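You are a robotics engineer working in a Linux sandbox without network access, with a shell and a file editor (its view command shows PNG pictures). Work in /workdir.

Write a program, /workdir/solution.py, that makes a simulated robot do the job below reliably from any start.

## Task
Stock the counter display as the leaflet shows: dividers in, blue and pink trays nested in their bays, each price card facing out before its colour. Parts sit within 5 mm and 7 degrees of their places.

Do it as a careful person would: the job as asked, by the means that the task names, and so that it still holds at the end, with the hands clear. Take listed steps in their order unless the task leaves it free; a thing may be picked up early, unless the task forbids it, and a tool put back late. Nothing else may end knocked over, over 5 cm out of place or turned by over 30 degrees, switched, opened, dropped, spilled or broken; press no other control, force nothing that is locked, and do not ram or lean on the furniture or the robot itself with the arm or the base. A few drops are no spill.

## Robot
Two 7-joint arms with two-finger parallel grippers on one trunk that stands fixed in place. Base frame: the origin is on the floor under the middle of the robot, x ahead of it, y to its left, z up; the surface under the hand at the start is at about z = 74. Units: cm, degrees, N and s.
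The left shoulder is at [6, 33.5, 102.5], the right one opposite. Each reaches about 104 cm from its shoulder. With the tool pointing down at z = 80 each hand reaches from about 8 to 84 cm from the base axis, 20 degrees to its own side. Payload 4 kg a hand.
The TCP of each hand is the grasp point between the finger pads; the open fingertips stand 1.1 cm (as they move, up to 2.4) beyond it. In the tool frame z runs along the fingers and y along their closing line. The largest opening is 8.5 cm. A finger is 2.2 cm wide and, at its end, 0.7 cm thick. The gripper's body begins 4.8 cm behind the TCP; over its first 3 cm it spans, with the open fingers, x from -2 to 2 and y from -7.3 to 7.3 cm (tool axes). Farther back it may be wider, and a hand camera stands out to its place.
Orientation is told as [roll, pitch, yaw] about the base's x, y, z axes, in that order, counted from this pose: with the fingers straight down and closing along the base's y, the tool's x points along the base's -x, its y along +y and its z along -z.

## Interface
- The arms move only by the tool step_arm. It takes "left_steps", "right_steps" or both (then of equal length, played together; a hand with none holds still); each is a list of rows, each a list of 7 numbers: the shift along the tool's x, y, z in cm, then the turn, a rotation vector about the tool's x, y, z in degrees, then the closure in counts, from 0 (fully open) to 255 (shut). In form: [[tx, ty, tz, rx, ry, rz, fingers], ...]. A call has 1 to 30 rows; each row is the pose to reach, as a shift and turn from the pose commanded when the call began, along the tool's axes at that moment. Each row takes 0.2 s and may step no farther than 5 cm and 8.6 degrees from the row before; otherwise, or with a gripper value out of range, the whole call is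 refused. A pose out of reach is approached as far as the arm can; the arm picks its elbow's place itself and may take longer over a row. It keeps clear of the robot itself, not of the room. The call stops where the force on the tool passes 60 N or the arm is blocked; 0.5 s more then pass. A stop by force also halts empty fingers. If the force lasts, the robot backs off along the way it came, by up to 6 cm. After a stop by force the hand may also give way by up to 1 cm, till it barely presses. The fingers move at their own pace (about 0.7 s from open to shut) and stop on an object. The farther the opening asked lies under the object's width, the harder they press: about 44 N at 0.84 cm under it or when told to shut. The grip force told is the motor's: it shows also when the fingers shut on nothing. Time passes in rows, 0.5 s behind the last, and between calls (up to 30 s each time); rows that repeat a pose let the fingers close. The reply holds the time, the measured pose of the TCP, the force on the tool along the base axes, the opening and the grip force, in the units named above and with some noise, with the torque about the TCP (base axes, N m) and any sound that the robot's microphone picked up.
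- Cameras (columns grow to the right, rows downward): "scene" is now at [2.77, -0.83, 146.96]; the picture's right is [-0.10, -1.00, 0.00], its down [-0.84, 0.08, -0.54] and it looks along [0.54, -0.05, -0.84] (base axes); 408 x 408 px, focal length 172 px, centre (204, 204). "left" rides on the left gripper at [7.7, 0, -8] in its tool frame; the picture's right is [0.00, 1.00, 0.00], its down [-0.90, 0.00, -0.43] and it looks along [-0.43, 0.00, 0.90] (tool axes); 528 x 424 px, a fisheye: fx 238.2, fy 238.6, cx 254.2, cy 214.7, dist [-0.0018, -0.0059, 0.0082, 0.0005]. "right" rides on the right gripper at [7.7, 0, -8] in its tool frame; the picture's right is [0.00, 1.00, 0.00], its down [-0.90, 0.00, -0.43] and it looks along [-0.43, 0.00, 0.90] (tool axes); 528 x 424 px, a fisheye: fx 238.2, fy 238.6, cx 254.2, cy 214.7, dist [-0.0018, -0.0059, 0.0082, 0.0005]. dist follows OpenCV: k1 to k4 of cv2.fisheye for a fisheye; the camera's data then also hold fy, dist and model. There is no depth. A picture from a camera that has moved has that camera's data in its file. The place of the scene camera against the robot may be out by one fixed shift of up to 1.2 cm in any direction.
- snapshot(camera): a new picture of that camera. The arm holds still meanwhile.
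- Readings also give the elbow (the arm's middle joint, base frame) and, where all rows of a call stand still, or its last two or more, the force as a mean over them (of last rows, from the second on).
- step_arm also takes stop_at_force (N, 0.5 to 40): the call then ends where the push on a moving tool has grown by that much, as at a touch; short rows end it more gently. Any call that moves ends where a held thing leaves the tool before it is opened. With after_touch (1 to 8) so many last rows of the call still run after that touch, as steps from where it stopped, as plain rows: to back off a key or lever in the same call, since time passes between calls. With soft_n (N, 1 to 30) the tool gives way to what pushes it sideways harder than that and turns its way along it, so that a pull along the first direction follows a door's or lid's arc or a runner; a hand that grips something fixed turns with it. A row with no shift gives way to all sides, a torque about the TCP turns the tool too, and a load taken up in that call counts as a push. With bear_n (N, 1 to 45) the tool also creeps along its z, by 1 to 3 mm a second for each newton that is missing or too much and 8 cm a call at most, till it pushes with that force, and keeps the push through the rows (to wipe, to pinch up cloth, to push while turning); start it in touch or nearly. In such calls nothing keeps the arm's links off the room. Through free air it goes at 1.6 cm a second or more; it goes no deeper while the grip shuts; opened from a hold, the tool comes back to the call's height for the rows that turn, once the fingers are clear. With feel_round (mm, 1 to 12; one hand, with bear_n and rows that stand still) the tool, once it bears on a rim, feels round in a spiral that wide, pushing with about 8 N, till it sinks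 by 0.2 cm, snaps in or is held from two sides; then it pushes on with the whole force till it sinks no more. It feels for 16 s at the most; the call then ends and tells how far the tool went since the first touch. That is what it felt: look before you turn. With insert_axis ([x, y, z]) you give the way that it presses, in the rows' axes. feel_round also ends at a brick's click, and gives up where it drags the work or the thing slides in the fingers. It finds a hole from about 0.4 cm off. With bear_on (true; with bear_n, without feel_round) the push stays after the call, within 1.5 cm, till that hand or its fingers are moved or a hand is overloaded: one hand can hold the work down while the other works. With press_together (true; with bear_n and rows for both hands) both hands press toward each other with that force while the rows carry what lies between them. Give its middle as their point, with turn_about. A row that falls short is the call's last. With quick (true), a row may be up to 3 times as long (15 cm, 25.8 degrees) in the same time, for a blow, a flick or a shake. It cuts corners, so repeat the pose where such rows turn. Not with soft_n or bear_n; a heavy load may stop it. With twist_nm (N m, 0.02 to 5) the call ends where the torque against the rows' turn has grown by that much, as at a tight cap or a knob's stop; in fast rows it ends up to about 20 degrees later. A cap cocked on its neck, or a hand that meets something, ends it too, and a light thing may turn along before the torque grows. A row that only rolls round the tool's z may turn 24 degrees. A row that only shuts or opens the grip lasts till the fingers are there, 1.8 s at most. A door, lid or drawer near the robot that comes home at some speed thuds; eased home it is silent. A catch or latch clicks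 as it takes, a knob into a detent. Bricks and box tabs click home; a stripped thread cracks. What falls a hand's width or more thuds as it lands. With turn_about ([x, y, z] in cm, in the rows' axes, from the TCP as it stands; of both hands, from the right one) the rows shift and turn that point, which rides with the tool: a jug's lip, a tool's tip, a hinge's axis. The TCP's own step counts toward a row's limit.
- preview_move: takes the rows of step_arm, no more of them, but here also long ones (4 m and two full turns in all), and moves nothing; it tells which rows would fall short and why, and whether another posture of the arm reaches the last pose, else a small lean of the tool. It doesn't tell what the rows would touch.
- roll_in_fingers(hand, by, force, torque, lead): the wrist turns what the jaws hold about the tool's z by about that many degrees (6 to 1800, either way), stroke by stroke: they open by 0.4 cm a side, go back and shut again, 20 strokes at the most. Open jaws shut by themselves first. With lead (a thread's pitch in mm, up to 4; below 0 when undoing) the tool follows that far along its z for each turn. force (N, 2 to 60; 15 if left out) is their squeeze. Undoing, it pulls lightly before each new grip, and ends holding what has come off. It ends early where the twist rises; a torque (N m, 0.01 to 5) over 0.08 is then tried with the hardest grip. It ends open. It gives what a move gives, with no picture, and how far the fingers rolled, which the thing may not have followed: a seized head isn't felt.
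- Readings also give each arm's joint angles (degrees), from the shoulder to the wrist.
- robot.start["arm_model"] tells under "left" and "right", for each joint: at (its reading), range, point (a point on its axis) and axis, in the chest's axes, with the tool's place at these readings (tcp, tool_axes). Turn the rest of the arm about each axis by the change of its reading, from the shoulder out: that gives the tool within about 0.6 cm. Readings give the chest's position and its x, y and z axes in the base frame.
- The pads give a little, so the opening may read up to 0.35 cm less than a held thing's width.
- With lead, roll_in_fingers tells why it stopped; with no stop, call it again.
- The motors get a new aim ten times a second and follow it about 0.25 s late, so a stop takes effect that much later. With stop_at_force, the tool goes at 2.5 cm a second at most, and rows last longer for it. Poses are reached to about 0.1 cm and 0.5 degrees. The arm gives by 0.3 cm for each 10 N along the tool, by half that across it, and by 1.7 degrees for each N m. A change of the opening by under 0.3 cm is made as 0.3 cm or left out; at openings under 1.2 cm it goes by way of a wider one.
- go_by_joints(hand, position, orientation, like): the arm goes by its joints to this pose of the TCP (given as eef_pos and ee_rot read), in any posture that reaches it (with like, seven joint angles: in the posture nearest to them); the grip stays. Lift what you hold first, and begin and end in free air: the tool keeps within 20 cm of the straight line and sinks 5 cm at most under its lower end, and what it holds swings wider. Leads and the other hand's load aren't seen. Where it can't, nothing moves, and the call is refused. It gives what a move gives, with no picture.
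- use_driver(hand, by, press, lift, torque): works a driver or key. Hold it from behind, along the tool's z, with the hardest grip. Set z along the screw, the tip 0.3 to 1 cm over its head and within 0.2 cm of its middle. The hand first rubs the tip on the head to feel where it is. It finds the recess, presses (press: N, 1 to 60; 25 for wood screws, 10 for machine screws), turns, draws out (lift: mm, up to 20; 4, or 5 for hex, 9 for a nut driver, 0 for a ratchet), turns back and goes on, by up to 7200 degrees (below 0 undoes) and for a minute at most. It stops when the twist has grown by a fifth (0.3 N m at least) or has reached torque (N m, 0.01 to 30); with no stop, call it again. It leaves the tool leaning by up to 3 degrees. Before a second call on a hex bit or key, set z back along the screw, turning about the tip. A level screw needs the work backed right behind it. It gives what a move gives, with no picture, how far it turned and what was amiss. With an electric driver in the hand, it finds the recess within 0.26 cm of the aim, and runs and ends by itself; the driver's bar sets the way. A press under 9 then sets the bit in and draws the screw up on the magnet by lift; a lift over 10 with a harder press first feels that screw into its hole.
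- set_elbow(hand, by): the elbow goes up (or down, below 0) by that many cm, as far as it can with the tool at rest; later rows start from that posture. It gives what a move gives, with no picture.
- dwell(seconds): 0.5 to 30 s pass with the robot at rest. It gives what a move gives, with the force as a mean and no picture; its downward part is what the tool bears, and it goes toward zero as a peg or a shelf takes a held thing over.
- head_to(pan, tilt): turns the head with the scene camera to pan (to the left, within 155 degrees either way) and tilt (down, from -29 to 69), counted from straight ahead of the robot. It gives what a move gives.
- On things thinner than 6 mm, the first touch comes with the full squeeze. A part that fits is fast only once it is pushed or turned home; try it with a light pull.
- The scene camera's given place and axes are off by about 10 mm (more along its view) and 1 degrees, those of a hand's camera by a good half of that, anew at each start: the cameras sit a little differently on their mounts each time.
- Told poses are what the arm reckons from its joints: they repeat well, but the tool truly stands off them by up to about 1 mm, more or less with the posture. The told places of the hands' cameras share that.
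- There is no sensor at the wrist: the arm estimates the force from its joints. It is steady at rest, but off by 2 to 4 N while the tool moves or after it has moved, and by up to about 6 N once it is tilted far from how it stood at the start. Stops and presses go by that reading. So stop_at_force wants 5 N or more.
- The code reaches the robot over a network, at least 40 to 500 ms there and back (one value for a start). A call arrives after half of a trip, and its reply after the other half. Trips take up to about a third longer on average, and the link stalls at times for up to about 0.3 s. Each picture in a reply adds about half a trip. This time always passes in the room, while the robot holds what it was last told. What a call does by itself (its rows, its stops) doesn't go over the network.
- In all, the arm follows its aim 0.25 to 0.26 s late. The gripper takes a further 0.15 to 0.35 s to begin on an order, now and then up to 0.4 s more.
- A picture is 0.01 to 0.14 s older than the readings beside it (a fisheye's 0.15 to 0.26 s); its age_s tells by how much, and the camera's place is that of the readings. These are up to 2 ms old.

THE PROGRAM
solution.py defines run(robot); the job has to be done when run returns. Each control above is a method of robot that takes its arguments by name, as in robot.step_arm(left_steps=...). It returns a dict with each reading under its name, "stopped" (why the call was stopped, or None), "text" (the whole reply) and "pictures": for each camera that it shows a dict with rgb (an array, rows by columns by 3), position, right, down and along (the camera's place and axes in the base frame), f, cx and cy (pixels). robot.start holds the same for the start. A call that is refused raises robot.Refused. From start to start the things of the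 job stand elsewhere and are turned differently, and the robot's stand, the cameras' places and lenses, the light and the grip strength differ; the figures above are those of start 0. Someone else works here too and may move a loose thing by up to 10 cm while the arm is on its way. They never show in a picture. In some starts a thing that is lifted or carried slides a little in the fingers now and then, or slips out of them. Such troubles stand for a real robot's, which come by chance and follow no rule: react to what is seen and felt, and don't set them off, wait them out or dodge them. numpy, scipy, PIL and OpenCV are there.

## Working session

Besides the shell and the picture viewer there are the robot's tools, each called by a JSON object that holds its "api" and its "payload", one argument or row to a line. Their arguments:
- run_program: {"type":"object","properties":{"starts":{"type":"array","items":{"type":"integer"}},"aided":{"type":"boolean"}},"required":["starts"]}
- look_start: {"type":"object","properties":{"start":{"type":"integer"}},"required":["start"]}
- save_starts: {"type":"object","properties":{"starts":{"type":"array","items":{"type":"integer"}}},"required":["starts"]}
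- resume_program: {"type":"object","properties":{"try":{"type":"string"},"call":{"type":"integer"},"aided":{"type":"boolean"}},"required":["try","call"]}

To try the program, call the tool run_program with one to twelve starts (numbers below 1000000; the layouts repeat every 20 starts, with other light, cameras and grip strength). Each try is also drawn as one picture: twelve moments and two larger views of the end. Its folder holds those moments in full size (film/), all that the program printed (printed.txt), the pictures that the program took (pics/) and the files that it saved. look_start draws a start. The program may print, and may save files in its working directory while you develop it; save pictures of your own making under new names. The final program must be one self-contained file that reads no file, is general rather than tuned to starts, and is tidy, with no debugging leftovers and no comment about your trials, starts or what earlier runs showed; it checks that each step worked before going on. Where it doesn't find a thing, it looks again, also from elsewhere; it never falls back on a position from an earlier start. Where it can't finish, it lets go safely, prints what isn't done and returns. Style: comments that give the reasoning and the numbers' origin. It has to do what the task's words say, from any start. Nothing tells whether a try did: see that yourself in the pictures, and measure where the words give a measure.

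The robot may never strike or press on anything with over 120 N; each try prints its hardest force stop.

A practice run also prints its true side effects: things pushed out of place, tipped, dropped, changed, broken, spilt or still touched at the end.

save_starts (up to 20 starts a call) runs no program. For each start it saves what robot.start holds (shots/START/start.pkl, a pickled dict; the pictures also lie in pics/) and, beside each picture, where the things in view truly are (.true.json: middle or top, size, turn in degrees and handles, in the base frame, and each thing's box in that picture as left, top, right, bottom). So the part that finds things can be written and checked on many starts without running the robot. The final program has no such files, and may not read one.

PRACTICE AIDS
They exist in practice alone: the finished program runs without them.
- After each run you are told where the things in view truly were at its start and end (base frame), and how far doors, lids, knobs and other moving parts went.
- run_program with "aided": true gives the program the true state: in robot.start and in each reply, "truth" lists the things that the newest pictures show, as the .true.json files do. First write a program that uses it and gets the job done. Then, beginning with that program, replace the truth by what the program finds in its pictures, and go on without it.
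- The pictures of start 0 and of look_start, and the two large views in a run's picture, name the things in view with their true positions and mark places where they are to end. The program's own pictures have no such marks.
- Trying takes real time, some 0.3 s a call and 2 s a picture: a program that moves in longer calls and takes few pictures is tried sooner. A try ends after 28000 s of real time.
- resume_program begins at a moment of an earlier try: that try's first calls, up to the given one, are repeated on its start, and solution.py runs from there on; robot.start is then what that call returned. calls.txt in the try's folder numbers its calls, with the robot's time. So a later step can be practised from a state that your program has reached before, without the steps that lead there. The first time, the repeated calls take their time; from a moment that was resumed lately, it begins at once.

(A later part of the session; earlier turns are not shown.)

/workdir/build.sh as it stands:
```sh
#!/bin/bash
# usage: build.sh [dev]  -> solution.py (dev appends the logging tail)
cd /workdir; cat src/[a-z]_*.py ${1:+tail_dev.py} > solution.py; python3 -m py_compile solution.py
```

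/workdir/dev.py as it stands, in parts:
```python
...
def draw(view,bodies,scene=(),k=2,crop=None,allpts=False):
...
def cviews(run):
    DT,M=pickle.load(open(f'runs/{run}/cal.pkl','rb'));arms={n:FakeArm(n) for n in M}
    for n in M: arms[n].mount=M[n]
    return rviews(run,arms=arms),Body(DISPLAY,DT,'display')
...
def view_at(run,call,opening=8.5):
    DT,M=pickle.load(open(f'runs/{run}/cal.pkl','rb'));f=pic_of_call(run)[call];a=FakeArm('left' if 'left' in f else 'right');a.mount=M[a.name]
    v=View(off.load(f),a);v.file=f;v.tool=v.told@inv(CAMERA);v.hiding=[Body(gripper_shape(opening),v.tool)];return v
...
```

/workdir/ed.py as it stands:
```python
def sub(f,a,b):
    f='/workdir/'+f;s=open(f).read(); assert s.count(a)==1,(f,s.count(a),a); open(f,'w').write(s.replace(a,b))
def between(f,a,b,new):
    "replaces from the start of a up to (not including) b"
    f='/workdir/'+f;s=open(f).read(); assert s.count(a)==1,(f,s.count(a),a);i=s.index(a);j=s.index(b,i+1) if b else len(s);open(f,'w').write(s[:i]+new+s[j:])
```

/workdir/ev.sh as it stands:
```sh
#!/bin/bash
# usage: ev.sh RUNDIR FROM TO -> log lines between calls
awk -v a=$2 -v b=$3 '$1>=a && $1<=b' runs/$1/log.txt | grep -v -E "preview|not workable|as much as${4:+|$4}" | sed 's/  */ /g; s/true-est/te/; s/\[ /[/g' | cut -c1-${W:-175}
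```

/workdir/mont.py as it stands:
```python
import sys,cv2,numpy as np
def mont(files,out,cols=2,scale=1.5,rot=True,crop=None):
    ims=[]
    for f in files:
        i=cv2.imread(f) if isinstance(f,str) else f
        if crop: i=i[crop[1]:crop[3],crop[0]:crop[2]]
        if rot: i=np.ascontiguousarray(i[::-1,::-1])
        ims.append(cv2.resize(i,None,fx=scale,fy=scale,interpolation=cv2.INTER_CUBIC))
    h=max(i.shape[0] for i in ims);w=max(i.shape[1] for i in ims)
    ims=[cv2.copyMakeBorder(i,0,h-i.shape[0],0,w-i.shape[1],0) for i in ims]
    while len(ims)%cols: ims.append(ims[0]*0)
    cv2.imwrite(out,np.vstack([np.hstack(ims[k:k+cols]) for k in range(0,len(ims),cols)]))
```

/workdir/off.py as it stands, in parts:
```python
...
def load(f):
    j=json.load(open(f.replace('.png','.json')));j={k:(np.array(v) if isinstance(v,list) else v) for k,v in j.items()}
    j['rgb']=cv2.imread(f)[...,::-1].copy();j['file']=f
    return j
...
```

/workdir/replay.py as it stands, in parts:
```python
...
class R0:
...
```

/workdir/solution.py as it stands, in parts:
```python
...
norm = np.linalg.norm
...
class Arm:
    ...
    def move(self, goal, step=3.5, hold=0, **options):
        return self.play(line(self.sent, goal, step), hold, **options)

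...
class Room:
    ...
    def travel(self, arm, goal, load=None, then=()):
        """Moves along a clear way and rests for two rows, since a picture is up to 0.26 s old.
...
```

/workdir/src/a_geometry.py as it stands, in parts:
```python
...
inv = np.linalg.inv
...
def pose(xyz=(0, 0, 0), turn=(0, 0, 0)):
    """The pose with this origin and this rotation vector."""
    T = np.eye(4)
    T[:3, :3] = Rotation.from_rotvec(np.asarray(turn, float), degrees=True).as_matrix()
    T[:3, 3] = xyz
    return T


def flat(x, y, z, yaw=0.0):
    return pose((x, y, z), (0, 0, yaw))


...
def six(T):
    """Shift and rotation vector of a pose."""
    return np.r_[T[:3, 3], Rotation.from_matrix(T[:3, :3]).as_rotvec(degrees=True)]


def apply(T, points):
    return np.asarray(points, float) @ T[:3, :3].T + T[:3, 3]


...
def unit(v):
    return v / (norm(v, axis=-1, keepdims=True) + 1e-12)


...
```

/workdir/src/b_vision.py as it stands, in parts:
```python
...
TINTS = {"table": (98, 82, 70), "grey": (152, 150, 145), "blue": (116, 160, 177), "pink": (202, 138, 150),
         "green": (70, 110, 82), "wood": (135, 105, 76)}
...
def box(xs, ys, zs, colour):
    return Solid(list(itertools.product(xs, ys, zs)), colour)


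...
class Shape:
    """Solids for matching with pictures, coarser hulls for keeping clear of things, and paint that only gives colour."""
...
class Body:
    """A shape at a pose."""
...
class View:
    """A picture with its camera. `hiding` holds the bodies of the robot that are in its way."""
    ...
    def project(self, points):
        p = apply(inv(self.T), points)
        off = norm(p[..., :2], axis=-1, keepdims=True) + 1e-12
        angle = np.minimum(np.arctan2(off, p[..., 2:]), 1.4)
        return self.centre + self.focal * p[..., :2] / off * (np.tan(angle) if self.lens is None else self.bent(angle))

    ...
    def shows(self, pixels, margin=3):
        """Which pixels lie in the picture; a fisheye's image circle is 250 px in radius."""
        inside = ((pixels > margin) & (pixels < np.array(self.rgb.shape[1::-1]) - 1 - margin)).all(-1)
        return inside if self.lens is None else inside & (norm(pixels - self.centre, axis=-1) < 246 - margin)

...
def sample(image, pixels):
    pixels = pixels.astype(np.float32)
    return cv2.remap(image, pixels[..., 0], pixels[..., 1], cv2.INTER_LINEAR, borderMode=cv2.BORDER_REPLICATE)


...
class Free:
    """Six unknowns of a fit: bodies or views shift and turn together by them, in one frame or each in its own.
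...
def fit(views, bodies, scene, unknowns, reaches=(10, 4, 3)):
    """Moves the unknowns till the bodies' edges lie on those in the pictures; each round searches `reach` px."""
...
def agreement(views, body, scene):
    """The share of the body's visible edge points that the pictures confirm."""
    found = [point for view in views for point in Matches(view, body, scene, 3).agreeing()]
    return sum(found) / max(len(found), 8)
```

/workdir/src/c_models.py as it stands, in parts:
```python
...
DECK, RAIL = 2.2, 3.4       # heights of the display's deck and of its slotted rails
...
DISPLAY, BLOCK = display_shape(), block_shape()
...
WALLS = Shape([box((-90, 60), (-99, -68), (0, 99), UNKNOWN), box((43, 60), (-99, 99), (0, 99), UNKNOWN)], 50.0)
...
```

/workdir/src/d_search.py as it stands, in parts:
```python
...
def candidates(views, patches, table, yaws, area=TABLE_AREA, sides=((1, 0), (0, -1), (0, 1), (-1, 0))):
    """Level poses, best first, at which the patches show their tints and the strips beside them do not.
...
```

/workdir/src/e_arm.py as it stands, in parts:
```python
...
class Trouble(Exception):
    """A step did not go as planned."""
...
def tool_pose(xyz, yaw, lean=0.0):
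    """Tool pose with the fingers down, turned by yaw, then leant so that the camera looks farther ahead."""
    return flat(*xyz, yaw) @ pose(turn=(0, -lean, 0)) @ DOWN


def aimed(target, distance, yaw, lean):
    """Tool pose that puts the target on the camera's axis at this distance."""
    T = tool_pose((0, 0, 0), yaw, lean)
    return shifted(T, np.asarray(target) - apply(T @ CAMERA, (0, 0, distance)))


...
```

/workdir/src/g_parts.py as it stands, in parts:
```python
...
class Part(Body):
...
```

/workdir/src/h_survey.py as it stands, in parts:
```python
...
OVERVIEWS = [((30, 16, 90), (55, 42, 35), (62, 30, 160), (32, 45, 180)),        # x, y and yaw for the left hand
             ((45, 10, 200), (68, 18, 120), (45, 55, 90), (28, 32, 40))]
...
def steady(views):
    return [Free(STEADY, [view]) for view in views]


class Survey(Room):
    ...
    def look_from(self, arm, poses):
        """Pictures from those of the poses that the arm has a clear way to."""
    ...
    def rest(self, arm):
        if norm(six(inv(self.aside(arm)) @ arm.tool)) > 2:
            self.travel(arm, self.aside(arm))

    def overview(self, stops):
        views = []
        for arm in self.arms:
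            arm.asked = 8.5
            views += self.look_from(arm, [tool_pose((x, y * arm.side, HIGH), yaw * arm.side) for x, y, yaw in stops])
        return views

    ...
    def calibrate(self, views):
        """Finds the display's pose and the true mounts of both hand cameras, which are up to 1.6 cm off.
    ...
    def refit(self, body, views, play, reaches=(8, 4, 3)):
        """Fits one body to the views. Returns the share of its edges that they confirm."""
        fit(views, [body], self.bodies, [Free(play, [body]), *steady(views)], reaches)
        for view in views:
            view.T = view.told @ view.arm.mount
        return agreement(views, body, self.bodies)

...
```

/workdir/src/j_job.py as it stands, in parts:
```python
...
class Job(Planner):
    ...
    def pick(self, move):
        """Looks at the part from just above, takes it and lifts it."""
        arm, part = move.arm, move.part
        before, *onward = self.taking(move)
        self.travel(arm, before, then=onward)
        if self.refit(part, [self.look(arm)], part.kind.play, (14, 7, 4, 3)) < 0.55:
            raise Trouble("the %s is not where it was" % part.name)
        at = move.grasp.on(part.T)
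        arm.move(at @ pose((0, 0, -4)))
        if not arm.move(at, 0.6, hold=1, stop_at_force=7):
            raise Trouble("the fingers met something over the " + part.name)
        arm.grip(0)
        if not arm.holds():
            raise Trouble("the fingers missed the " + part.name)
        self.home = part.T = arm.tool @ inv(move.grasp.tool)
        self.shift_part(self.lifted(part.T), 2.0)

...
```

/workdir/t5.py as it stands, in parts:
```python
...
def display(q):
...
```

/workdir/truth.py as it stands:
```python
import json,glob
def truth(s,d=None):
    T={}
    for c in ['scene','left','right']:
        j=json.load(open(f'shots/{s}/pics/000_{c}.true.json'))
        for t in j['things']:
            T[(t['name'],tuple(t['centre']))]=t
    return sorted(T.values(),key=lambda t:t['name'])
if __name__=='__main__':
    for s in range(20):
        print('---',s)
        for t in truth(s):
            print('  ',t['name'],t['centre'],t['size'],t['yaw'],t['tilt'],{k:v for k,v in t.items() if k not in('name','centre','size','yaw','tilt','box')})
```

```bash
cd /workdir; python3 - <<'E'
from ed import *
between('src/h_survey.py','    def calibrate(self','    def find_fixtures','''    def calibrate(self, views):
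        """Finds the display's pose and the true mounts of both hand cameras (up to 1.6 cm off) in one fit.

        Returns for each hand the share of the display's edges that a typical view of it confirms.
        """
        mounts = [Free((0.5, 0.5, 0.9, 0.6, 0.6, 0.6), [view for view in views if view.arm is arm]) for arm in self.arms]
        for arm, mount in zip(self.arms, mounts):
            mount.value = six(arm.mount)
        stand = Free((1.5, 1.5, 0.1, 0.01, 0.01, 4), [self.display])
        stand.value[2] = self.display.T[2, 3] - self.table
        fit(views, [self.display], [], [*mounts, stand, *steady(views)], (20, 8, 3))
        for arm, mount in zip(self.arms, mounts):
            arm.mount = pose(mount.value[:3], mount.value[3:])
        for view in views:
            view.T = view.told @ view.arm.mount
        return [np.median([agreement([view], self.display, []) for view in mount.things] or 0) for mount in mounts]

    def find_display(self):
        """Finds the display from above, then pictures it from all sides for the calibration. Returns all views."""
        views = []
        for stops in OVERVIEWS:
            views += self.overview(stops)
            for _, T in candidates(views, [("grey", DECK, 9.8, 14.5)], self.table, range(-88, 89, 4))[:1]:
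                self.display = Body(DISPLAY, T, "display")
            if self.display and max(self.calibrate(views)) > 0.5:
                break
        else:
            raise Trouble("the display was not found")
        self.bodies = [self.display, Body(WALLS, self.display.T, "walls")]
        # Turning about the fingers shows the camera's offset across them, a leaning view the offset along them.
        for yaws in ((290, 200, 110, 20), (245, 155, 65), (270, 180, 90, 0)):
            x, y, z = self.display.T[:3, 3]
            for arm in self.arms:
                views += self.look_from(arm, [aimed((x - 3, y, z + 3), 34, 270 * arm.side, 33),
                                              *(tool_pose((x - 2, y, z + 18), yaw * arm.side) for yaw in yaws)])
                self.rest(arm)
            if min(self.calibrate(views)) > 0.75:
                self.table = self.display.T[2, 3]
                return views
        raise Trouble("the cameras could not be calibrated")

''')
E
for s in 108 111 112 114 115 116; do echo == $s; grep -n -B3 -A9 "carry_out RAISED" runs/017_start$s/log.txt | grep -v -E "preview|not workable|free_hand|faces_out" | sed 's/  */ /g; s/^[0-9]*[-:]//' | cut -c1-150 | awk '/choose/&&f{skip=1} /RAISED/{f=1;skip=0} /^-/{f=0;skip=0} !skip' ; done | head -150
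```

```text
== 108
200 337 refit pink tray[ 35.56 -29.52 73.95 -0.09 0.08 42.45] 1 share 0.91 
204 345 !! stopped in row 7 (right hand): the held thing left the tool; the commanded pose is now the [] time: 345.0 | left_eef_pos: [30.03, 44.09, 10
204 345 shift_part RAISED Trouble('the pink tray slipped out of the fingers')
204 345 carry_out RAISED Trouble('the pink tray slipped out of the fingers')
204 345 review [ 35.56 -29.51 80.91]
215 367 refit pink tray[ 37.05 -27.78 73.95 0.05 -0.04 39.28] 3 share 0.99 
-
277 477 refit pink tray[ 37.49 23.85 74.01 0.13 -0.18 177.16] 1 share 0.92 
281 484 !! stopped in row 7 (left hand): the held thing left the tool; the commanded pose is now the [] time: 484.0 | left_eef_pos: [45.56, 23.45, 85.
281 484 shift_part RAISED Trouble('the pink tray slipped out of the fingers')
281 484 carry_out RAISED Trouble('the pink tray slipped out of the fingers')
281 484 review [37.55 23.84 80.94]
292 502 refit pink tray[ 38.65 23.8 73.99 0.07 -0.15 177.43] 3 share 0.78 
-
415 721 refit blue card[ 54.54 -41.2 74.77 -0. 0.56 4.01] 1 share 0.96 
419 728 !! stopped in row 6 (right hand): the held thing left the tool; the commanded pose is now the [] time: 728.1 | left_eef_pos: [30.03, 44.02, 10
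419 728 shift_part RAISED Trouble('the blue card slipped out of the fingers')
419 728 carry_out RAISED Trouble('the blue card slipped out of the fingers')
419 728 review [ 54.57 -41.15 80.97]
430 746 refit pink card[ 49.6 -41.5 74.76 0.01 0.23 4.06] 3 share 0.88 
442 768 refit block[ 52.08 -41.34 73.95 0. 0. 3.9 ] 3 share 0.73 
442 768 refit block[ 52.08 -41.34 73.95 0. 0. 3.92] 3 share 0.74 
442 768 refit block[ 52.12 -41.48 73.94 0. 0. 93.14] 3 share 0.31 
442 768 refit block[ 52.11 -41.44 73.94 0. 0. 95.12] 3 share 0.37 
442 768 refit blue card[ 54.44 -41.15 74.75 0.07 -1.64 3.96] 3 share 0.66 
448 775 carry_out RAISED Trouble('the blue card is not where it was')
448 775 review [ 54.47 -41.15 74.76]
461 796 refit pink card[ 49.48 -41.52 74.76 -0.02 1.73 3.78] 3 share 0.88 
473 818 refit block[ 52.09 -41.33 73.94 0. 0. 3.92] 3 share 0.75 
473 818 refit block[ 52.08 -41.33 73.94 -0. 0. 4.06] 3 share 0.72 
473 818 refit block[ 52.15 -41.45 73.94 0. 0. 93.93] 3 share 0.33 
473 818 refit block[ 52.17 -41.44 73.94 0. 0. 94.13] 3 share 0.35 
473 818 refit blue card[ 54.46 -41.15 74.75 0.04 -1.56 3.89] 3 share 0.64 
485 841 refit blue card[ 54.5 -41.18 74.78 0.1 -3.21 4.2 ] 3 share 0.83 
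490 848 carry_out RAISED Trouble('the blue card is not where it was')
490 848 review [ 54.53 -41.18 74.79]
502 867 refit pink card[ 49.38 -41.49 74.76 -0.06 3.15 3.72] 3 share 0.90 
514 889 refit block[ 52.08 -41.33 73.94 0. 0. 3.89] 3 share 0.73 
514 889 refit block[ 52.06 -41.34 73.94 -0. 0. 3.99] 3 share 0.73 
514 889 refit block[ 52.1 -41.46 73.94 0. 0. 93.42] 3 share 0.34 
514 889 refit block[ 52.11 -41.44 73.94 0. 0. 94.43] 3 share 0.31 
514 889 refit blue card[ 54.49 -41.15 74.74 0.12 -2.81 3.9 ] 3 share 0.58 
-
561 982 filled [0.04 0.92]
566 992 choose (pink card[ 49.38 -41.49 74.76 -0.06 3.15 3.72], right, 0, place[-10.06 -6.4 0.6 ], 3.82)
569 996 refit pink card[ 49.19 -41.56 74.76 0.01 0.7 3.39] 1 share 0.30 
569 996 carry_out RAISED Trouble('the pink card is not where it was')
569 996 review [ 49.19 -41.56 74.76]
591 1033 refit block[ 51.86 -41.35 73.94 -0. 0. 4.31] 3 share 0.85 
591 1033 refit block[ 51.86 -41.35 73.94 -0. 0. 4.33] 3 share 0.86 
591 1033 refit block[ 51.8 -41.47 73.94 -0. 0. 94.02] 3 share 0.34 
591 1033 refit block[ 51.83 -41.47 73.94 0. 0. 94.4 ] 3 share 0.35 
591 1033 refit pink card[ 49.28 -41.53 74.76 0.02 -0.5 4.25] 3 share 0.74 
== 111
316 644 refit pink tray[38.94 15.24 74.02 0.11 0.29 5.45] 1 share 0.96 
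320 653 shift True off [ 0.06 0.07 0.03 0.1 0.2 -0.1 ] z 7.03 open 0.4 j [ 35. 53. 39. 76. -33. 91. -87.]
322 655 !! stopped in row 5 (left hand): the held thing left the tool; the commanded pose is now the [] time: 654.8 | left_eef_pos: [46.68, 13.07, 87.
322 655 carry_out RAISED Trouble('the pink tray slipped out of the fingers')
322 655 review [38.75 14.5 83.21]
333 674 refit pink tray[ 40.69 13.47 74.05 -0.17 -0.04 166.53] 3 share 0.99 
-
426 873 filled [0.18 0.87]
429 876 choose (pink card[ 65.21 -49.06 74.78 0.25 0.8 -33.18], right, 0, place[-10.06 -6.4 0.6 ], 4.33)
434 887 refit pink card[ 65.21 -49.06 74.78 0.26 0.85 -33.01] 1 share 0.21 
434 887 carry_out RAISED Trouble('the pink card is not where it was')
434 887 review [ 65.21 -49.06 74.78]
457 931 refit block[ 67.24 -50.37 73.98 0. 0. -33.37] 3 share 0.75 
457 931 refit block[ 67.24 -50.37 73.98 0. 0. -33.36] 3 share 0.75 
457 931 refit block[ 67.11 -50.32 73.98 -0. -0. 53.66] 3 share 0.28 
457 931 refit block[ 67.21 -50.49 73.98 -0. 0. 56.61] 3 share 0.27 
457 931 refit pink card[ 65.15 -48.99 74.81 -0.12 -0.43 -33.47] 3 share 0.92 
== 112
233 484 filled [0.26 0.36]
237 493 choose (blue tray[ 47.48 29.69 74.05 -0.01 0.04 109.33], left, 21, place[0. 6.4 2.2], 4.47)
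240 501 refit blue tray[ 47.41 29.7 74.06 -0.02 0.03 108.9 ] 1 share 0.55 
240 501 carry_out RAISED Trouble('the blue tray is not where it was')
240 501 review [47.41 29.7 74.06]
251 525 refit blue tray[ 47.35 29.57 74.01 0.05 0.01 108.98] 3 share 0.58 
262 551 refit blue tray[ 47.35 29.5 73.99 0.06 0.01 109.07] 3 share 0.45 
262 551 overview ((45, 10, 200), (68, 18, 120), (45, 55, 90), (28, 32, 40))
287 594 refit blue tray[ 47.48 29.75 74.01 -0.02 0.01 108.84] 8 share 0.65 
-
319 672 filled [0.22 0.69]
324 683 choose (pink tray[51.69 11.51 74.07 -0.12 -0. 17.16], left, 7, place[ 0. -6.4 2.2], 4.85)
327 687 refit pink tray[51.92 11.56 74.08 -0.11 0.01 17.44] 1 share 0.60 
330 694 carry_out RAISED Trouble('the fingers missed the pink tray')
332 699 review [51.92 11.56 74.08]
344 725 refit pink tray[52.08 19.25 74.03 -0. 0.07 17.9 ] 3 share 0.55 
356 754 refit pink tray[52.09 19.08 73.96 -0.03 0.04 17.94] 3 share 0.62 
-
429 910 filled [0.24 1.84]
433 919 choose (pink tray[ 43.85 -34.21 74.02 -0.21 -0.02 4.46], left, 8, place[ 0. -6.4 2.8], 8.26)
436 924 refit pink tray[ 43.82 -34.28 74.02 -0.2 -0.02 4.49] 1 share 0.52 
436 924 carry_out RAISED Trouble('the pink tray is not where it was')
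436 924 review [ 43.82 -34.28 74.02]
449 954 refit pink tray[ 43.86 -34.43 74.03 0.02 -0.01 4.61] 3 share 0.75 
== 114
340 659 choose (blue tray[ 70.29 -37.62 73.95 -0.08 -0.15 6.46], right, 36, place[0. 6.4 4. ], 12.71)
343 667 refit blue tray[ 70.3 -37.66 73.96 -0.01 -0.14 6.31] 1 share 0.98 
345 671 !! stopped in row 10 (right hand): the force on the tool changed by as much as was asked; the [] 
345 671 carry_out RAISED Trouble('the fingers met something over the blue tray')
347 675 review [ 70.3 -37.66 73.96]
358 697 refit pink card[ 64.45 -50.35 74.79 0.31 1.9 -16.39] 3 share 0.88 
358 697 refit blue card[ 69.53 -51.56 74.79 0.74 4.39 -16.1 ] 3 share 0.94 
358 697 refit blue tray[ 70.33 -37.74 73.97 -0. -0.04 6.53] 3 share 0.95 
== 115
221 412 filled [0.08 2.32]
225 420 choose (blue tray[ 64.65 17.15 73.96 -0.26 -0.45 164.98], right, 14, place[0. 6.4 2.8], 6.95)
229 430 refit blue tray[ 64.51 17.17 73.96 -0.26 -0.45 164.89] 1 share 0.04 
229 430 carry_out RAISED Trouble('the blue tray is not where it was')
229 430 review [64.51 17.17 73.96]
244 464 refit blue tray[ 62.33 22.2 73.97 0.11 -0.09 166.24] 3 share 0.98 
== 116
252 480 filled [0.11 0.95]
256 487 choose (blue tray[57.95 13.62 74.02 0.07 -0.06 21.1 ], left, 7, place[0. 6.4 2.8], 6.28)
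260 496 refit blue tray[57.88 13.58 74.03 0.09 -0.16 21.07] 1 share 0.98 
263 502 carry_out RAISED Trouble('the fingers missed the blue tray')
265 506 review [57.88 13.58 74.03]
277 531 refit blue tray[63.29 12.46 74.02 -0.06 -0.07 21.1 ] 3 share 0.98 
-
342 655 refit blue tray[63.26 12.34 74.04 0.03 -0.09 21.21] 1 share 0.98 
346 664 !! stopped in row 7 (left hand): the held thing left the tool; the commanded pose is now the [] time: 663.8 | left_eef_pos: [55.82, 9.31, 85.3
346 664 shift_part RAISED Trouble('the blue tray slipped out of the fingers')
346 664 carry_out RAISED Trouble('the blue tray slipped out of the fingers')
346 664 review [63.31 12.22 81.06]
359 690 refit blue tray[63.79 12.32 74.03 0.03 -0.11 27.14] 3 share 1.00 
```

```bash
cd /workdir; cat > t41.py <<'E'
from replay import *
ims=[]
def case(run,call,name,s6,block):
    v=view_at(run,call,1.5);job=Job(R0);K={k.name:k for k in job.kinds}
    p=Part(K[name],pose(s6[:3],s6[3:]));job.bodies=[p,Body(BLOCK,flat(*block))]
    sh=job.refit(p,[v],p.kind.play,(14,7,4,3));print(run,call,sh,six(p.T))
    ims.append(draw(v,[p],job.bodies,k=3,crop=(apply(p.T,(0,0,3)),320)))
case('017_start111',434,'pink card',[65.21,-49.06,74.78,0.25,0.8,-33.18],(67.24,-50.37,73.98,-33.37))
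case('017_start108',569,'pink card',[49.38,-41.49,74.76,-0.06,3.15,3.72],(51.86,-41.35,73.94,4.3))
case('017_start108',448,'blue card',[54.44,-41.15,74.75,0.07,-1.64,3.96],(52.08,-41.34,73.95,3.9))
mont(ims,'v/a.png',cols=3,scale=1,rot=True)
E
python3 t41.py; ./ev.sh 017_start108 443 449; ./ev.sh 017_start108 515 562 | head -30
```

```text
017_start111 434 1.0 [ 64.945 -48.908  74.789   0.41    1.368 -32.636]
017_start108 569 0.8409090909090909 [ 49.143 -41.56   74.77    0.078  -0.821   3.705]
017_start108 448 0.8390804597701149 [ 54.281 -41.223  74.745   0.11   -2.549   4.126]
445 768 choose (blue card[54.44 -41.15 74.75 0.07 -1.64 3.96], right, 18, place[-10.06 6.4 0.6 ], 5.70)
448 775 refit blue card[54.47 -41.15 74.76 0.05 -1.07 3.79] 1 share 0.34 
448 775 carry_out RAISED Trouble('the blue card is not where it was')
448 775 free_hand
448 775 review [54.47 -41.15 74.76]
526 913 refit blue card[54.53 -41.12 74.75 0.19 -4.83 3.78] 3 share 0.92 
529 913 choose (blue card[54.53 -41.12 74.75 0.19 -4.83 3.78], right, 18, place[-10.06 6.4 0.6 ], 5.71)
532 921 refit blue card[54.49 -41.2 74.75 0.18 -4.61 3.99] 1 share 0.97 
536 929 shift True off [-0.02 0.06 -0. 0.1 0.19 -0.06] z 6.98 open 0.16 j [-12. 33. -17. 102. 34. 46. 68.]
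542 944 shift True off [0.01 0.04 -0.02 0.06 0.02 -0.27] z 7.01 open 0.16 j [37. 32. -11. 104. -6. 56. -44.]
544 944 held: [0.04 -0. 0.02 0. -0.51 -0. ] D [-0.01 -0.09 -0.02 0.03] share 1.00/0.81 fits 1 
545 949 shift True off [-0. 0.01 0. -0.19 0.14 0.04] z 7.04 open 0.16 j [43. 44. -25. 81. 25. 73. 16.]
546 951 shift True off [0.02 0.05 0.01 -0.19 0.14 0.01] z 4.23 open 0.16 j [41. 48. -25. 80. 27. 71. 17.]
547 951 held: [-0. -0. -0. 0. -0.01 0. ] D [-0.01 0.09 0.03 -0.08] share 1.00/0.88 fits 1 
547 951 short 0.4
548 952 shift True off [-0.01 0.02 0. -0.2 0.14 0.08] z 3.85 open 0.16 j [41. 49. -25. 80. 27. 70. 17.]
549 956 shift True off [0.04 -0.08 0.02 0. 0.14 -0.02] z 1.07 open 0.16 j [41. 51. -24. 81. 28. 67. 16.]
561 982 seated: [-0.01 -0.03 -0.03 -0.59 0.5 -0.56] D [-0.02 -0.05 -0.06 -0.05] share 0.95/0.84 fits 1 est [-10.07 6.41 0.63]
561 982 filled [0.04 0.92]
```

View /workdir/v/a.png

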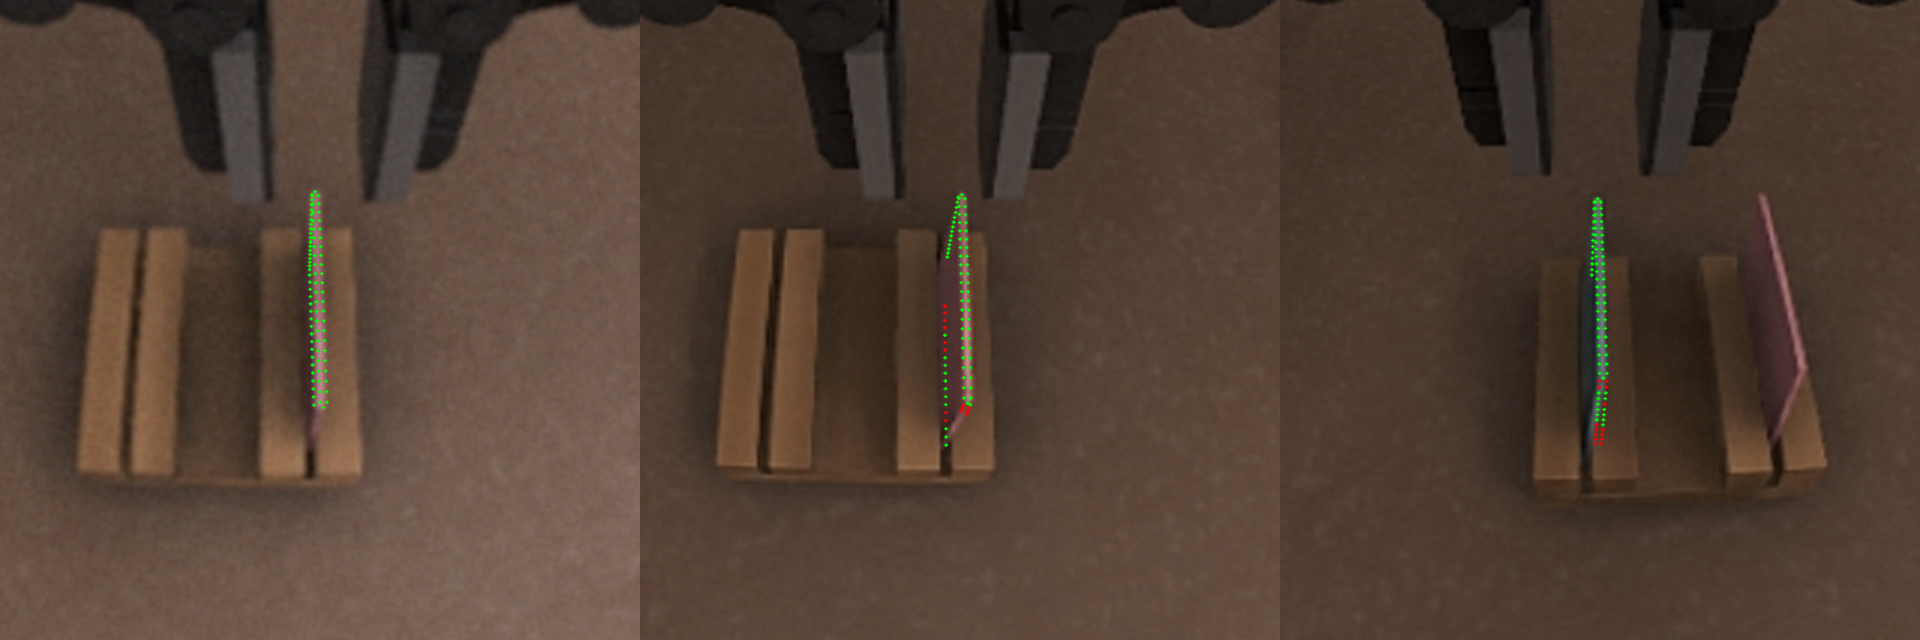

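```bash
cd /workdir; python3 - <<'E'
import pickle,numpy as np
T=pickle.load(open('runs/017_start114/trace.pkl','rb'))
for c,n,r in T:
    if 342<=c<=347 or 361<=c<=372: print(c,n,r['right_eef_pos'],r['right_ee_rot'],r['right_contact_force'],r['right_opening'])
E
./ev.sh 017_start114 358 372
```

```text
342 step_arm [70.04, -46.41, 84.22] [-28.4, 9.1, -178.5] [-1.3, 0.7, 1.9] 1.97
344 step_arm [70.36, -44.99, 81.58] [-28.5, 9.0, -178.4] [0.0, -0.4, 0.5] 1.97
345 step_arm [70.9, -43.17, 78.52] [-28.4, 9.0, -178.4] [-1.9, 1.7, 2.3] 1.97
346 step_arm [70.93, -43.2, 78.53] [-28.4, 9.0, -178.5] [-1.4, 1.8, 2.1] 1.91
347 step_arm [70.05, -46.57, 84.61] [-28.5, 9.0, -178.4] [-2.0, 0.3, 0.4] 1.97
362 step_arm [58.97, -36.63, 84.05] [29.4, -17.8, -93.3] [-0.4, -0.3, 2.6] 2.0
364 step_arm [60.42, -37.39, 81.53] [29.4, -17.8, -93.4] [2.9, 1.2, 1.0] 1.97
365 step_arm [62.29, -38.53, 78.29] [29.9, -17.8, -93.0] [-0.8, -0.9, 0.7] 1.97
366 step_arm [62.31, -38.52, 78.24] [30.0, -17.8, -93.1] [-0.1, 1.3, 0.2] 0.41
367 step_arm [62.22, -38.56, 85.16] [29.8, -17.8, -93.0] [-0.1, 0.3, 0.0] 0.41
369 step_arm [47.46, -5.54, 89.32] [29.5, -17.2, -99.5] [-1.0, 0.7, 1.0] 0.41
371 step_arm [47.46, -5.55, 89.33] [29.5, -17.2, -99.5] [0.4, 0.2, 0.6] 0.41
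372 step_arm [47.46, -5.54, 89.33] [29.5, -17.2, -99.5] [0.3, -0.1, 0.6] 0.41
358 697 refit pink card[64.45 -50.35 74.79 0.31 1.9 -16.39] 3 share 0.88 
358 697 refit blue card[69.53 -51.56 74.79 0.74 4.39 -16.1 ] 3 share 0.94 
358 697 refit blue tray[70.33 -37.74 73.97 -0. -0.04 6.53] 3 share 0.95 
360 697 choose (blue tray[70.33 -37.74 73.97 -0. -0.04 6.53], right, 4, place[0. 6.4 4. ], 9.60)
363 706 refit blue tray[70.24 -37.66 74. -0.11 -0.1 6.54] 1 share 0.89 
367 715 shift True off [-0.06 -0.06 -0.02 0.03 0.19 0.04] z 6.97 open 0.41 j [6. 35. 3. 112. 76. 18. 16.]
372 728 shift True off [0. 0.01 0.12 0.32 -0.03 0.22] z 11.12 open 0.41 j [44. 36. -14. 98. 50. 60. -2.]
```

```bash
cd /workdir; python3 - <<'E'
from ed import *
sub('src/j_job.py','''        if not arm.move(at, 0.6, hold=1, stop_at_force=7):
''','''        arm.move(at, 0.6, hold=1, stop_at_force=7)
        if norm((arm.tool - at)[:3, 3]) > 0.4:
''')
E
python3 - <<'E'
from truth import truth
for n in range(20):
    d=[t for t in truth(n) if 'display' in t['name']][0]['centre'];print(n,round(d[0]+.3),round(d[1]),end=' | ')
E
cat src/[a-y]_*.py > solution.py; cat >> solution.py <<'E'

def run(robot):
    job = Job(robot)
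    L, R = job.arms
    job.travel(L, tool_pose((45, 20, 108), 60)); job.travel(R, tool_pose((45, -20, 108), -60))
    for pan, tilt in ((60, 50), (100, 50), (140, 50), (-60, 50), (-100, 50), (-140, 50)):
        robot.head_to(pan=pan, tilt=tilt); robot.snapshot(camera="scene")
E
```

```text
0 63 -7 | 1 58 -12 | 2 48 3 | 3 48 -17 | 4 58 -2 | 5 53 3 | 6 63 3 | 7 48 -17 | 8 48 -2 | 9 63 -7 | 10 58 -2 | 11 53 -12 | 12 58 -12 | 13 53 -2 | 14 58 -12 | 15 53 -7 | 16 58 -12 | 17 48 -7 | 18 63 -12 | 19 48 -12 | 
```

{"api": "run_program", "payload": {
  "starts": [8,0],
  "aided": true
}}

```text
start 8: the program ran to its end; ended at 21 s after 17 calls; force stops 0; side effects: none; picture: runs/018_start8/film.png
truly, at the start (base frame, cm): shelf divider middle [21.9, -7.8, 76.5], turned 102.0 degrees; shelf divider middle [29.0, -3.7, 76.5], turned -84.0 degrees; shelf divider middle [35.0, -0.6, 76.5], turned -90.0 degrees; snack tray middle [56.9, 25.1, 75.9], turned 135.0 degrees; snack tray middle [34.6, -49.6, 75.9], turned 101.0 degrees; snack tray middle [37.0, 42.8, 75.9], turned -87.0 degrees; snack tray middle [57.9, -26.8, 75.9], turned -66.0 degrees; snack tray middle [37.5, 23.7, 75.9], turned -93.0 degrees; snack tray middle [35.5, -29.6, 75.9], turned -48.0 degrees; snack tray middle [60.8, 43.7, 75.9], turned 78.0 degrees; price card middle [54.6, -41.2, 77.1], turned -86.0 degrees; price card middle [49.6, -41.6, 77.1], turned -86.0 degrees; counter display middle [47.7, -2.0, 79.0], turned -90.0 degrees; leaflet middle [80.1, -3.9, 87.3], turned -87.0 degrees
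truly, at the end (base frame, cm): shelf divider middle [21.9, -7.8, 76.5], turned 102.0 degrees; shelf divider middle [29.0, -3.7, 76.5], turned -84.0 degrees; shelf divider middle [35.0, -0.6, 76.5], turned -90.0 degrees; snack tray middle [56.9, 25.1, 75.9], turned 135.0 degrees; snack tray middle [34.6, -49.6, 75.9], turned 101.0 degrees; snack tray middle [37.0, 42.8, 75.9], turned -87.0 degrees; snack tray middle [57.9, -26.8, 75.9], turned -66.0 degrees; snack tray middle [37.5, 23.7, 75.9], turned -93.0 degrees; snack tray middle [35.5, -29.6, 75.9], turned -48.0 degrees; snack tray middle [60.8, 43.7, 75.9], turned 78.0 degrees; price card middle [54.6, -41.2, 77.1], turned -86.0 degrees; price card middle [49.6, -41.6, 77.1], turned -86.0 degrees; counter display middle [47.7, -2.0, 79.0], turned -90.0 degrees; ticket block middle [52.1, -41.4, 75.0], turned -86.0 degrees

start 0: the program ran to its end; ended at 20 s after 17 calls; force stops 0; side effects: none; picture: runs/018_start0/film.png
truly, at the start (base frame, cm): shelf divider middle [39.9, -13.1, 76.5], turned -90.0 degrees; shelf divider middle [44.5, -5.4, 76.5], turned -89.0 degrees; shelf divider middle [48.9, -2.7, 76.5], turned -85.0 degrees; snack tray middle [70.6, 18.1, 75.9], turned 92.0 degrees; snack tray middle [48.3, -47.3, 75.9], turned 69.0 degrees; snack tray middle [53.1, 36.3, 75.9], turned 124.0 degrees; snack tray middle [78.3, -30.6, 75.9], turned -102.0 degrees; snack tray middle [50.0, 18.9, 75.9], turned -101.0 degrees; snack tray middle [47.5, -30.8, 75.9], turned -81.0 degrees; snack tray middle [79.6, 36.7, 75.9], turned 91.0 degrees; price card middle [82.5, -46.9, 77.1], turned -88.0 degrees; price card middle [77.5, -47.0, 77.1], turned -88.0 degrees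; counter display middle [62.7, -7.0, 79.0], turned -90.0 degrees
truly, at the end (base frame, cm): shelf divider middle [39.9, -13.1, 76.5], turned -90.0 degrees; shelf divider middle [44.5, -5.4, 76.5], turned -89.0 degrees; shelf divider middle [48.9, -2.7, 76.5], turned -85.0 degrees; snack tray middle [70.6, 18.1, 75.9], turned 92.0 degrees; snack tray middle [48.3, -47.3, 75.9], turned 69.0 degrees; snack tray middle [53.1, 36.3, 75.9], turned 124.0 degrees; snack tray middle [78.3, -30.6, 75.9], turned -102.0 degrees; snack tray middle [50.0, 18.9, 75.9], turned -101.0 degrees; snack tray middle [47.5, -30.8, 75.9], turned -81.0 degrees; snack tray middle [79.6, 36.7, 75.9], turned 91.0 degrees; price card middle [82.5, -46.9, 77.1], turned -88.0 degrees; price card middle [77.5, -47.0, 77.1], turned -88.0 degrees; counter display middle [62.7, -7.0, 79.0], turned -90.0 degrees
```

```bash
cd /workdir; ./build.sh dev; python3 - <<'E'
from dev import *
ims=[]
for run in ('018_start8','018_start0'):
    F=[f for f in sorted(glob.glob(f'runs/{run}/pics/*scene.png'))]
    P=[off.load(f) for f in F]
    # top view at z=74, x up, y left
    xs=np.arange(110,-70,-0.25);ys=np.arange(130,-110,-0.25);X=np.stack(np.meshgrid(xs,ys,74.,indexing='ij'),-1)[:,:,0]
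    acc=np.zeros((*X.shape[:2],3));best=np.zeros(X.shape[:2])
    for p in P:
        v=View(p);px=v.project(X);w=v.shows(px)*(unit(X-v.T[:3,3])@v.T[:3,2]);im=sample(v.rgb,px);acc[w>best]=im[w>best];best=np.maximum(best,w)
    im=np.ascontiguousarray(acc[...,::-1].astype('u1'))
    for x in range(-60,110,20):
        for y in range(-100,130,20):
            c=(int((130-y)*4),int((110-x)*4));cv2.drawMarker(im,c,(0,255,255),0,5,1)
            if y==120: cv2.putText(im,str(x),c,0,.4,(0,0,255))
            if x==-60: cv2.putText(im,str(y),c,0,.4,(0,0,255))
    ims.append(im)
cv2.imwrite('v/a.png',np.hstack(ims))
mont([f for f in sorted(glob.glob('runs/018_start8/pics/*scene.png'))][-6:],'v/b.png',cols=3,scale=1,rot=False)
E
```

```text
(no output)
```

View /workdir/v/a.png

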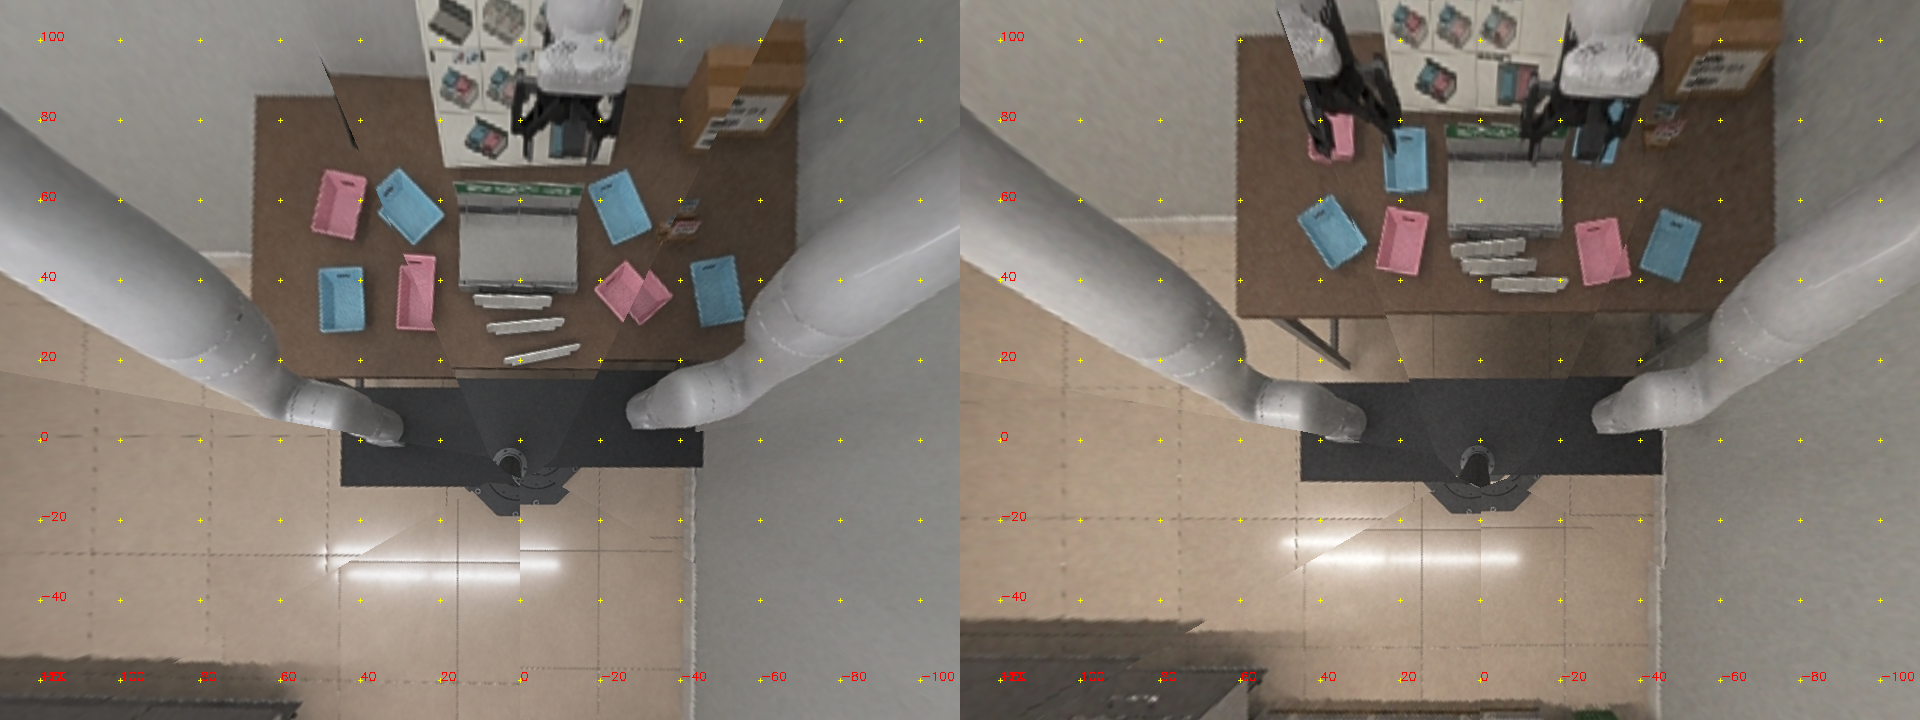

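View /workdir/v/b.png

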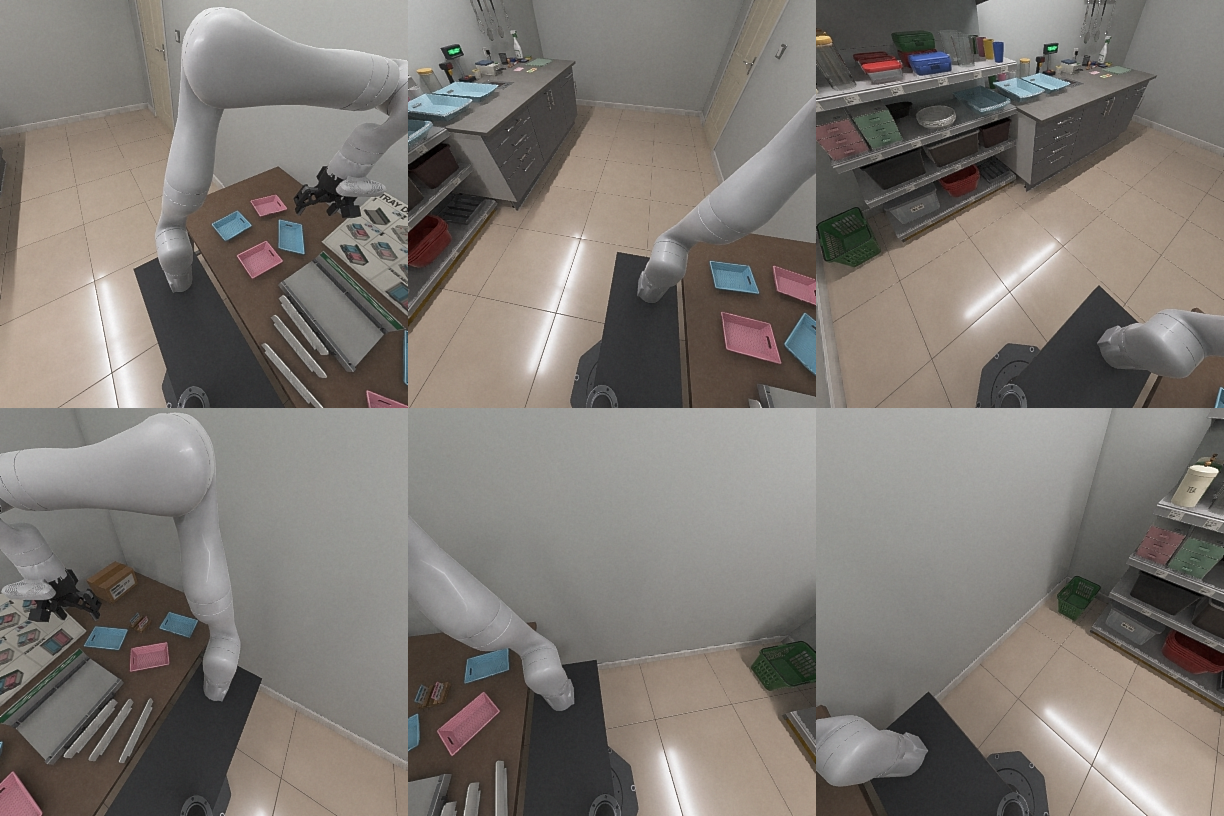

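```bash
cd /workdir; cat > t42.py <<'E'
from replay import *
import sys
TOP=Shape([box((0,72),(-135,0),(-2.5,0),TINTS['table'])],2.0,paint=[box((-200,72),(-135,200),(-75,-74),(190,165,145))])
ims=[]
for run in sys.argv[1:]:
    V,D=cviews(run);V=V[:18]
    t=Body(TOP,D.T@flat(-30,67.5,0));job=Job(R0);job.bodies=[D]
    t0=time.time();s=job.refit(t,V[:8],(2,2,.01,.01,.01,1),(20,8,3));print(run,'%.2f'%s,six(inv(D.T)@t.T),six(t.T)[[0,1,5]],'%.1fs'%(time.time()-t0))
    if len(ims)<4: ims+=[draw(v,[t],[D],k=2) for v in (V[0],V[3])]
mont(ims,'v/a.png',cols=2,scale=.8,rot=True)
E
python3 t42.py 016_start28 016_start29 016_start27 016_start31 016_start33 017_start108 017_start111 017_start114 017_start115 015_start4
```

```text
016_start28 0.41 [-28.865  69.816  -0.002   0.002   0.001  -0.   ] [19.111 67.802 -0.014] 0.7s
016_start29 0.57 [-28.932  69.854  -0.002   0.002   0.001   0.065] [34.055 62.92   0.032] 0.8s
016_start27 0.40 [-28.816  69.91   -0.001   0.001   0.     -0.025] [19.209 52.896 -0.031] 0.4s
016_start31 0.56 [-28.858  69.908  -0.002   0.003   0.001  -0.001] [24.212 57.953 -0.043] 0.8s
016_start33 0.54 [-28.841  69.719  -0.002   0.002   0.001  -0.029] [24.113 67.678 -0.039] 0.6s
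017_start108 0.41 [-28.968  69.934   0.      0.002   0.001   0.075] [18.993 68.023  0.086] 0.8s
017_start111 0.54 [-28.861  69.828  -0.002   0.002   0.      0.002] [24.294 57.879 -0.124] 0.6s
017_start114 0.60 [-28.947  69.849  -0.001   0.002   0.001   0.031] [29.03  57.915  0.034] 0.3s
017_start115 0.55 [-28.957  69.86   -0.001   0.002   0.001   0.063] [24.158 62.985 -0.047] 0.3s
015_start4 0.55 [-28.865  69.928  -0.002   0.002  -0.      0.039] [29.331 68.041 -0.076] 0.5s
```

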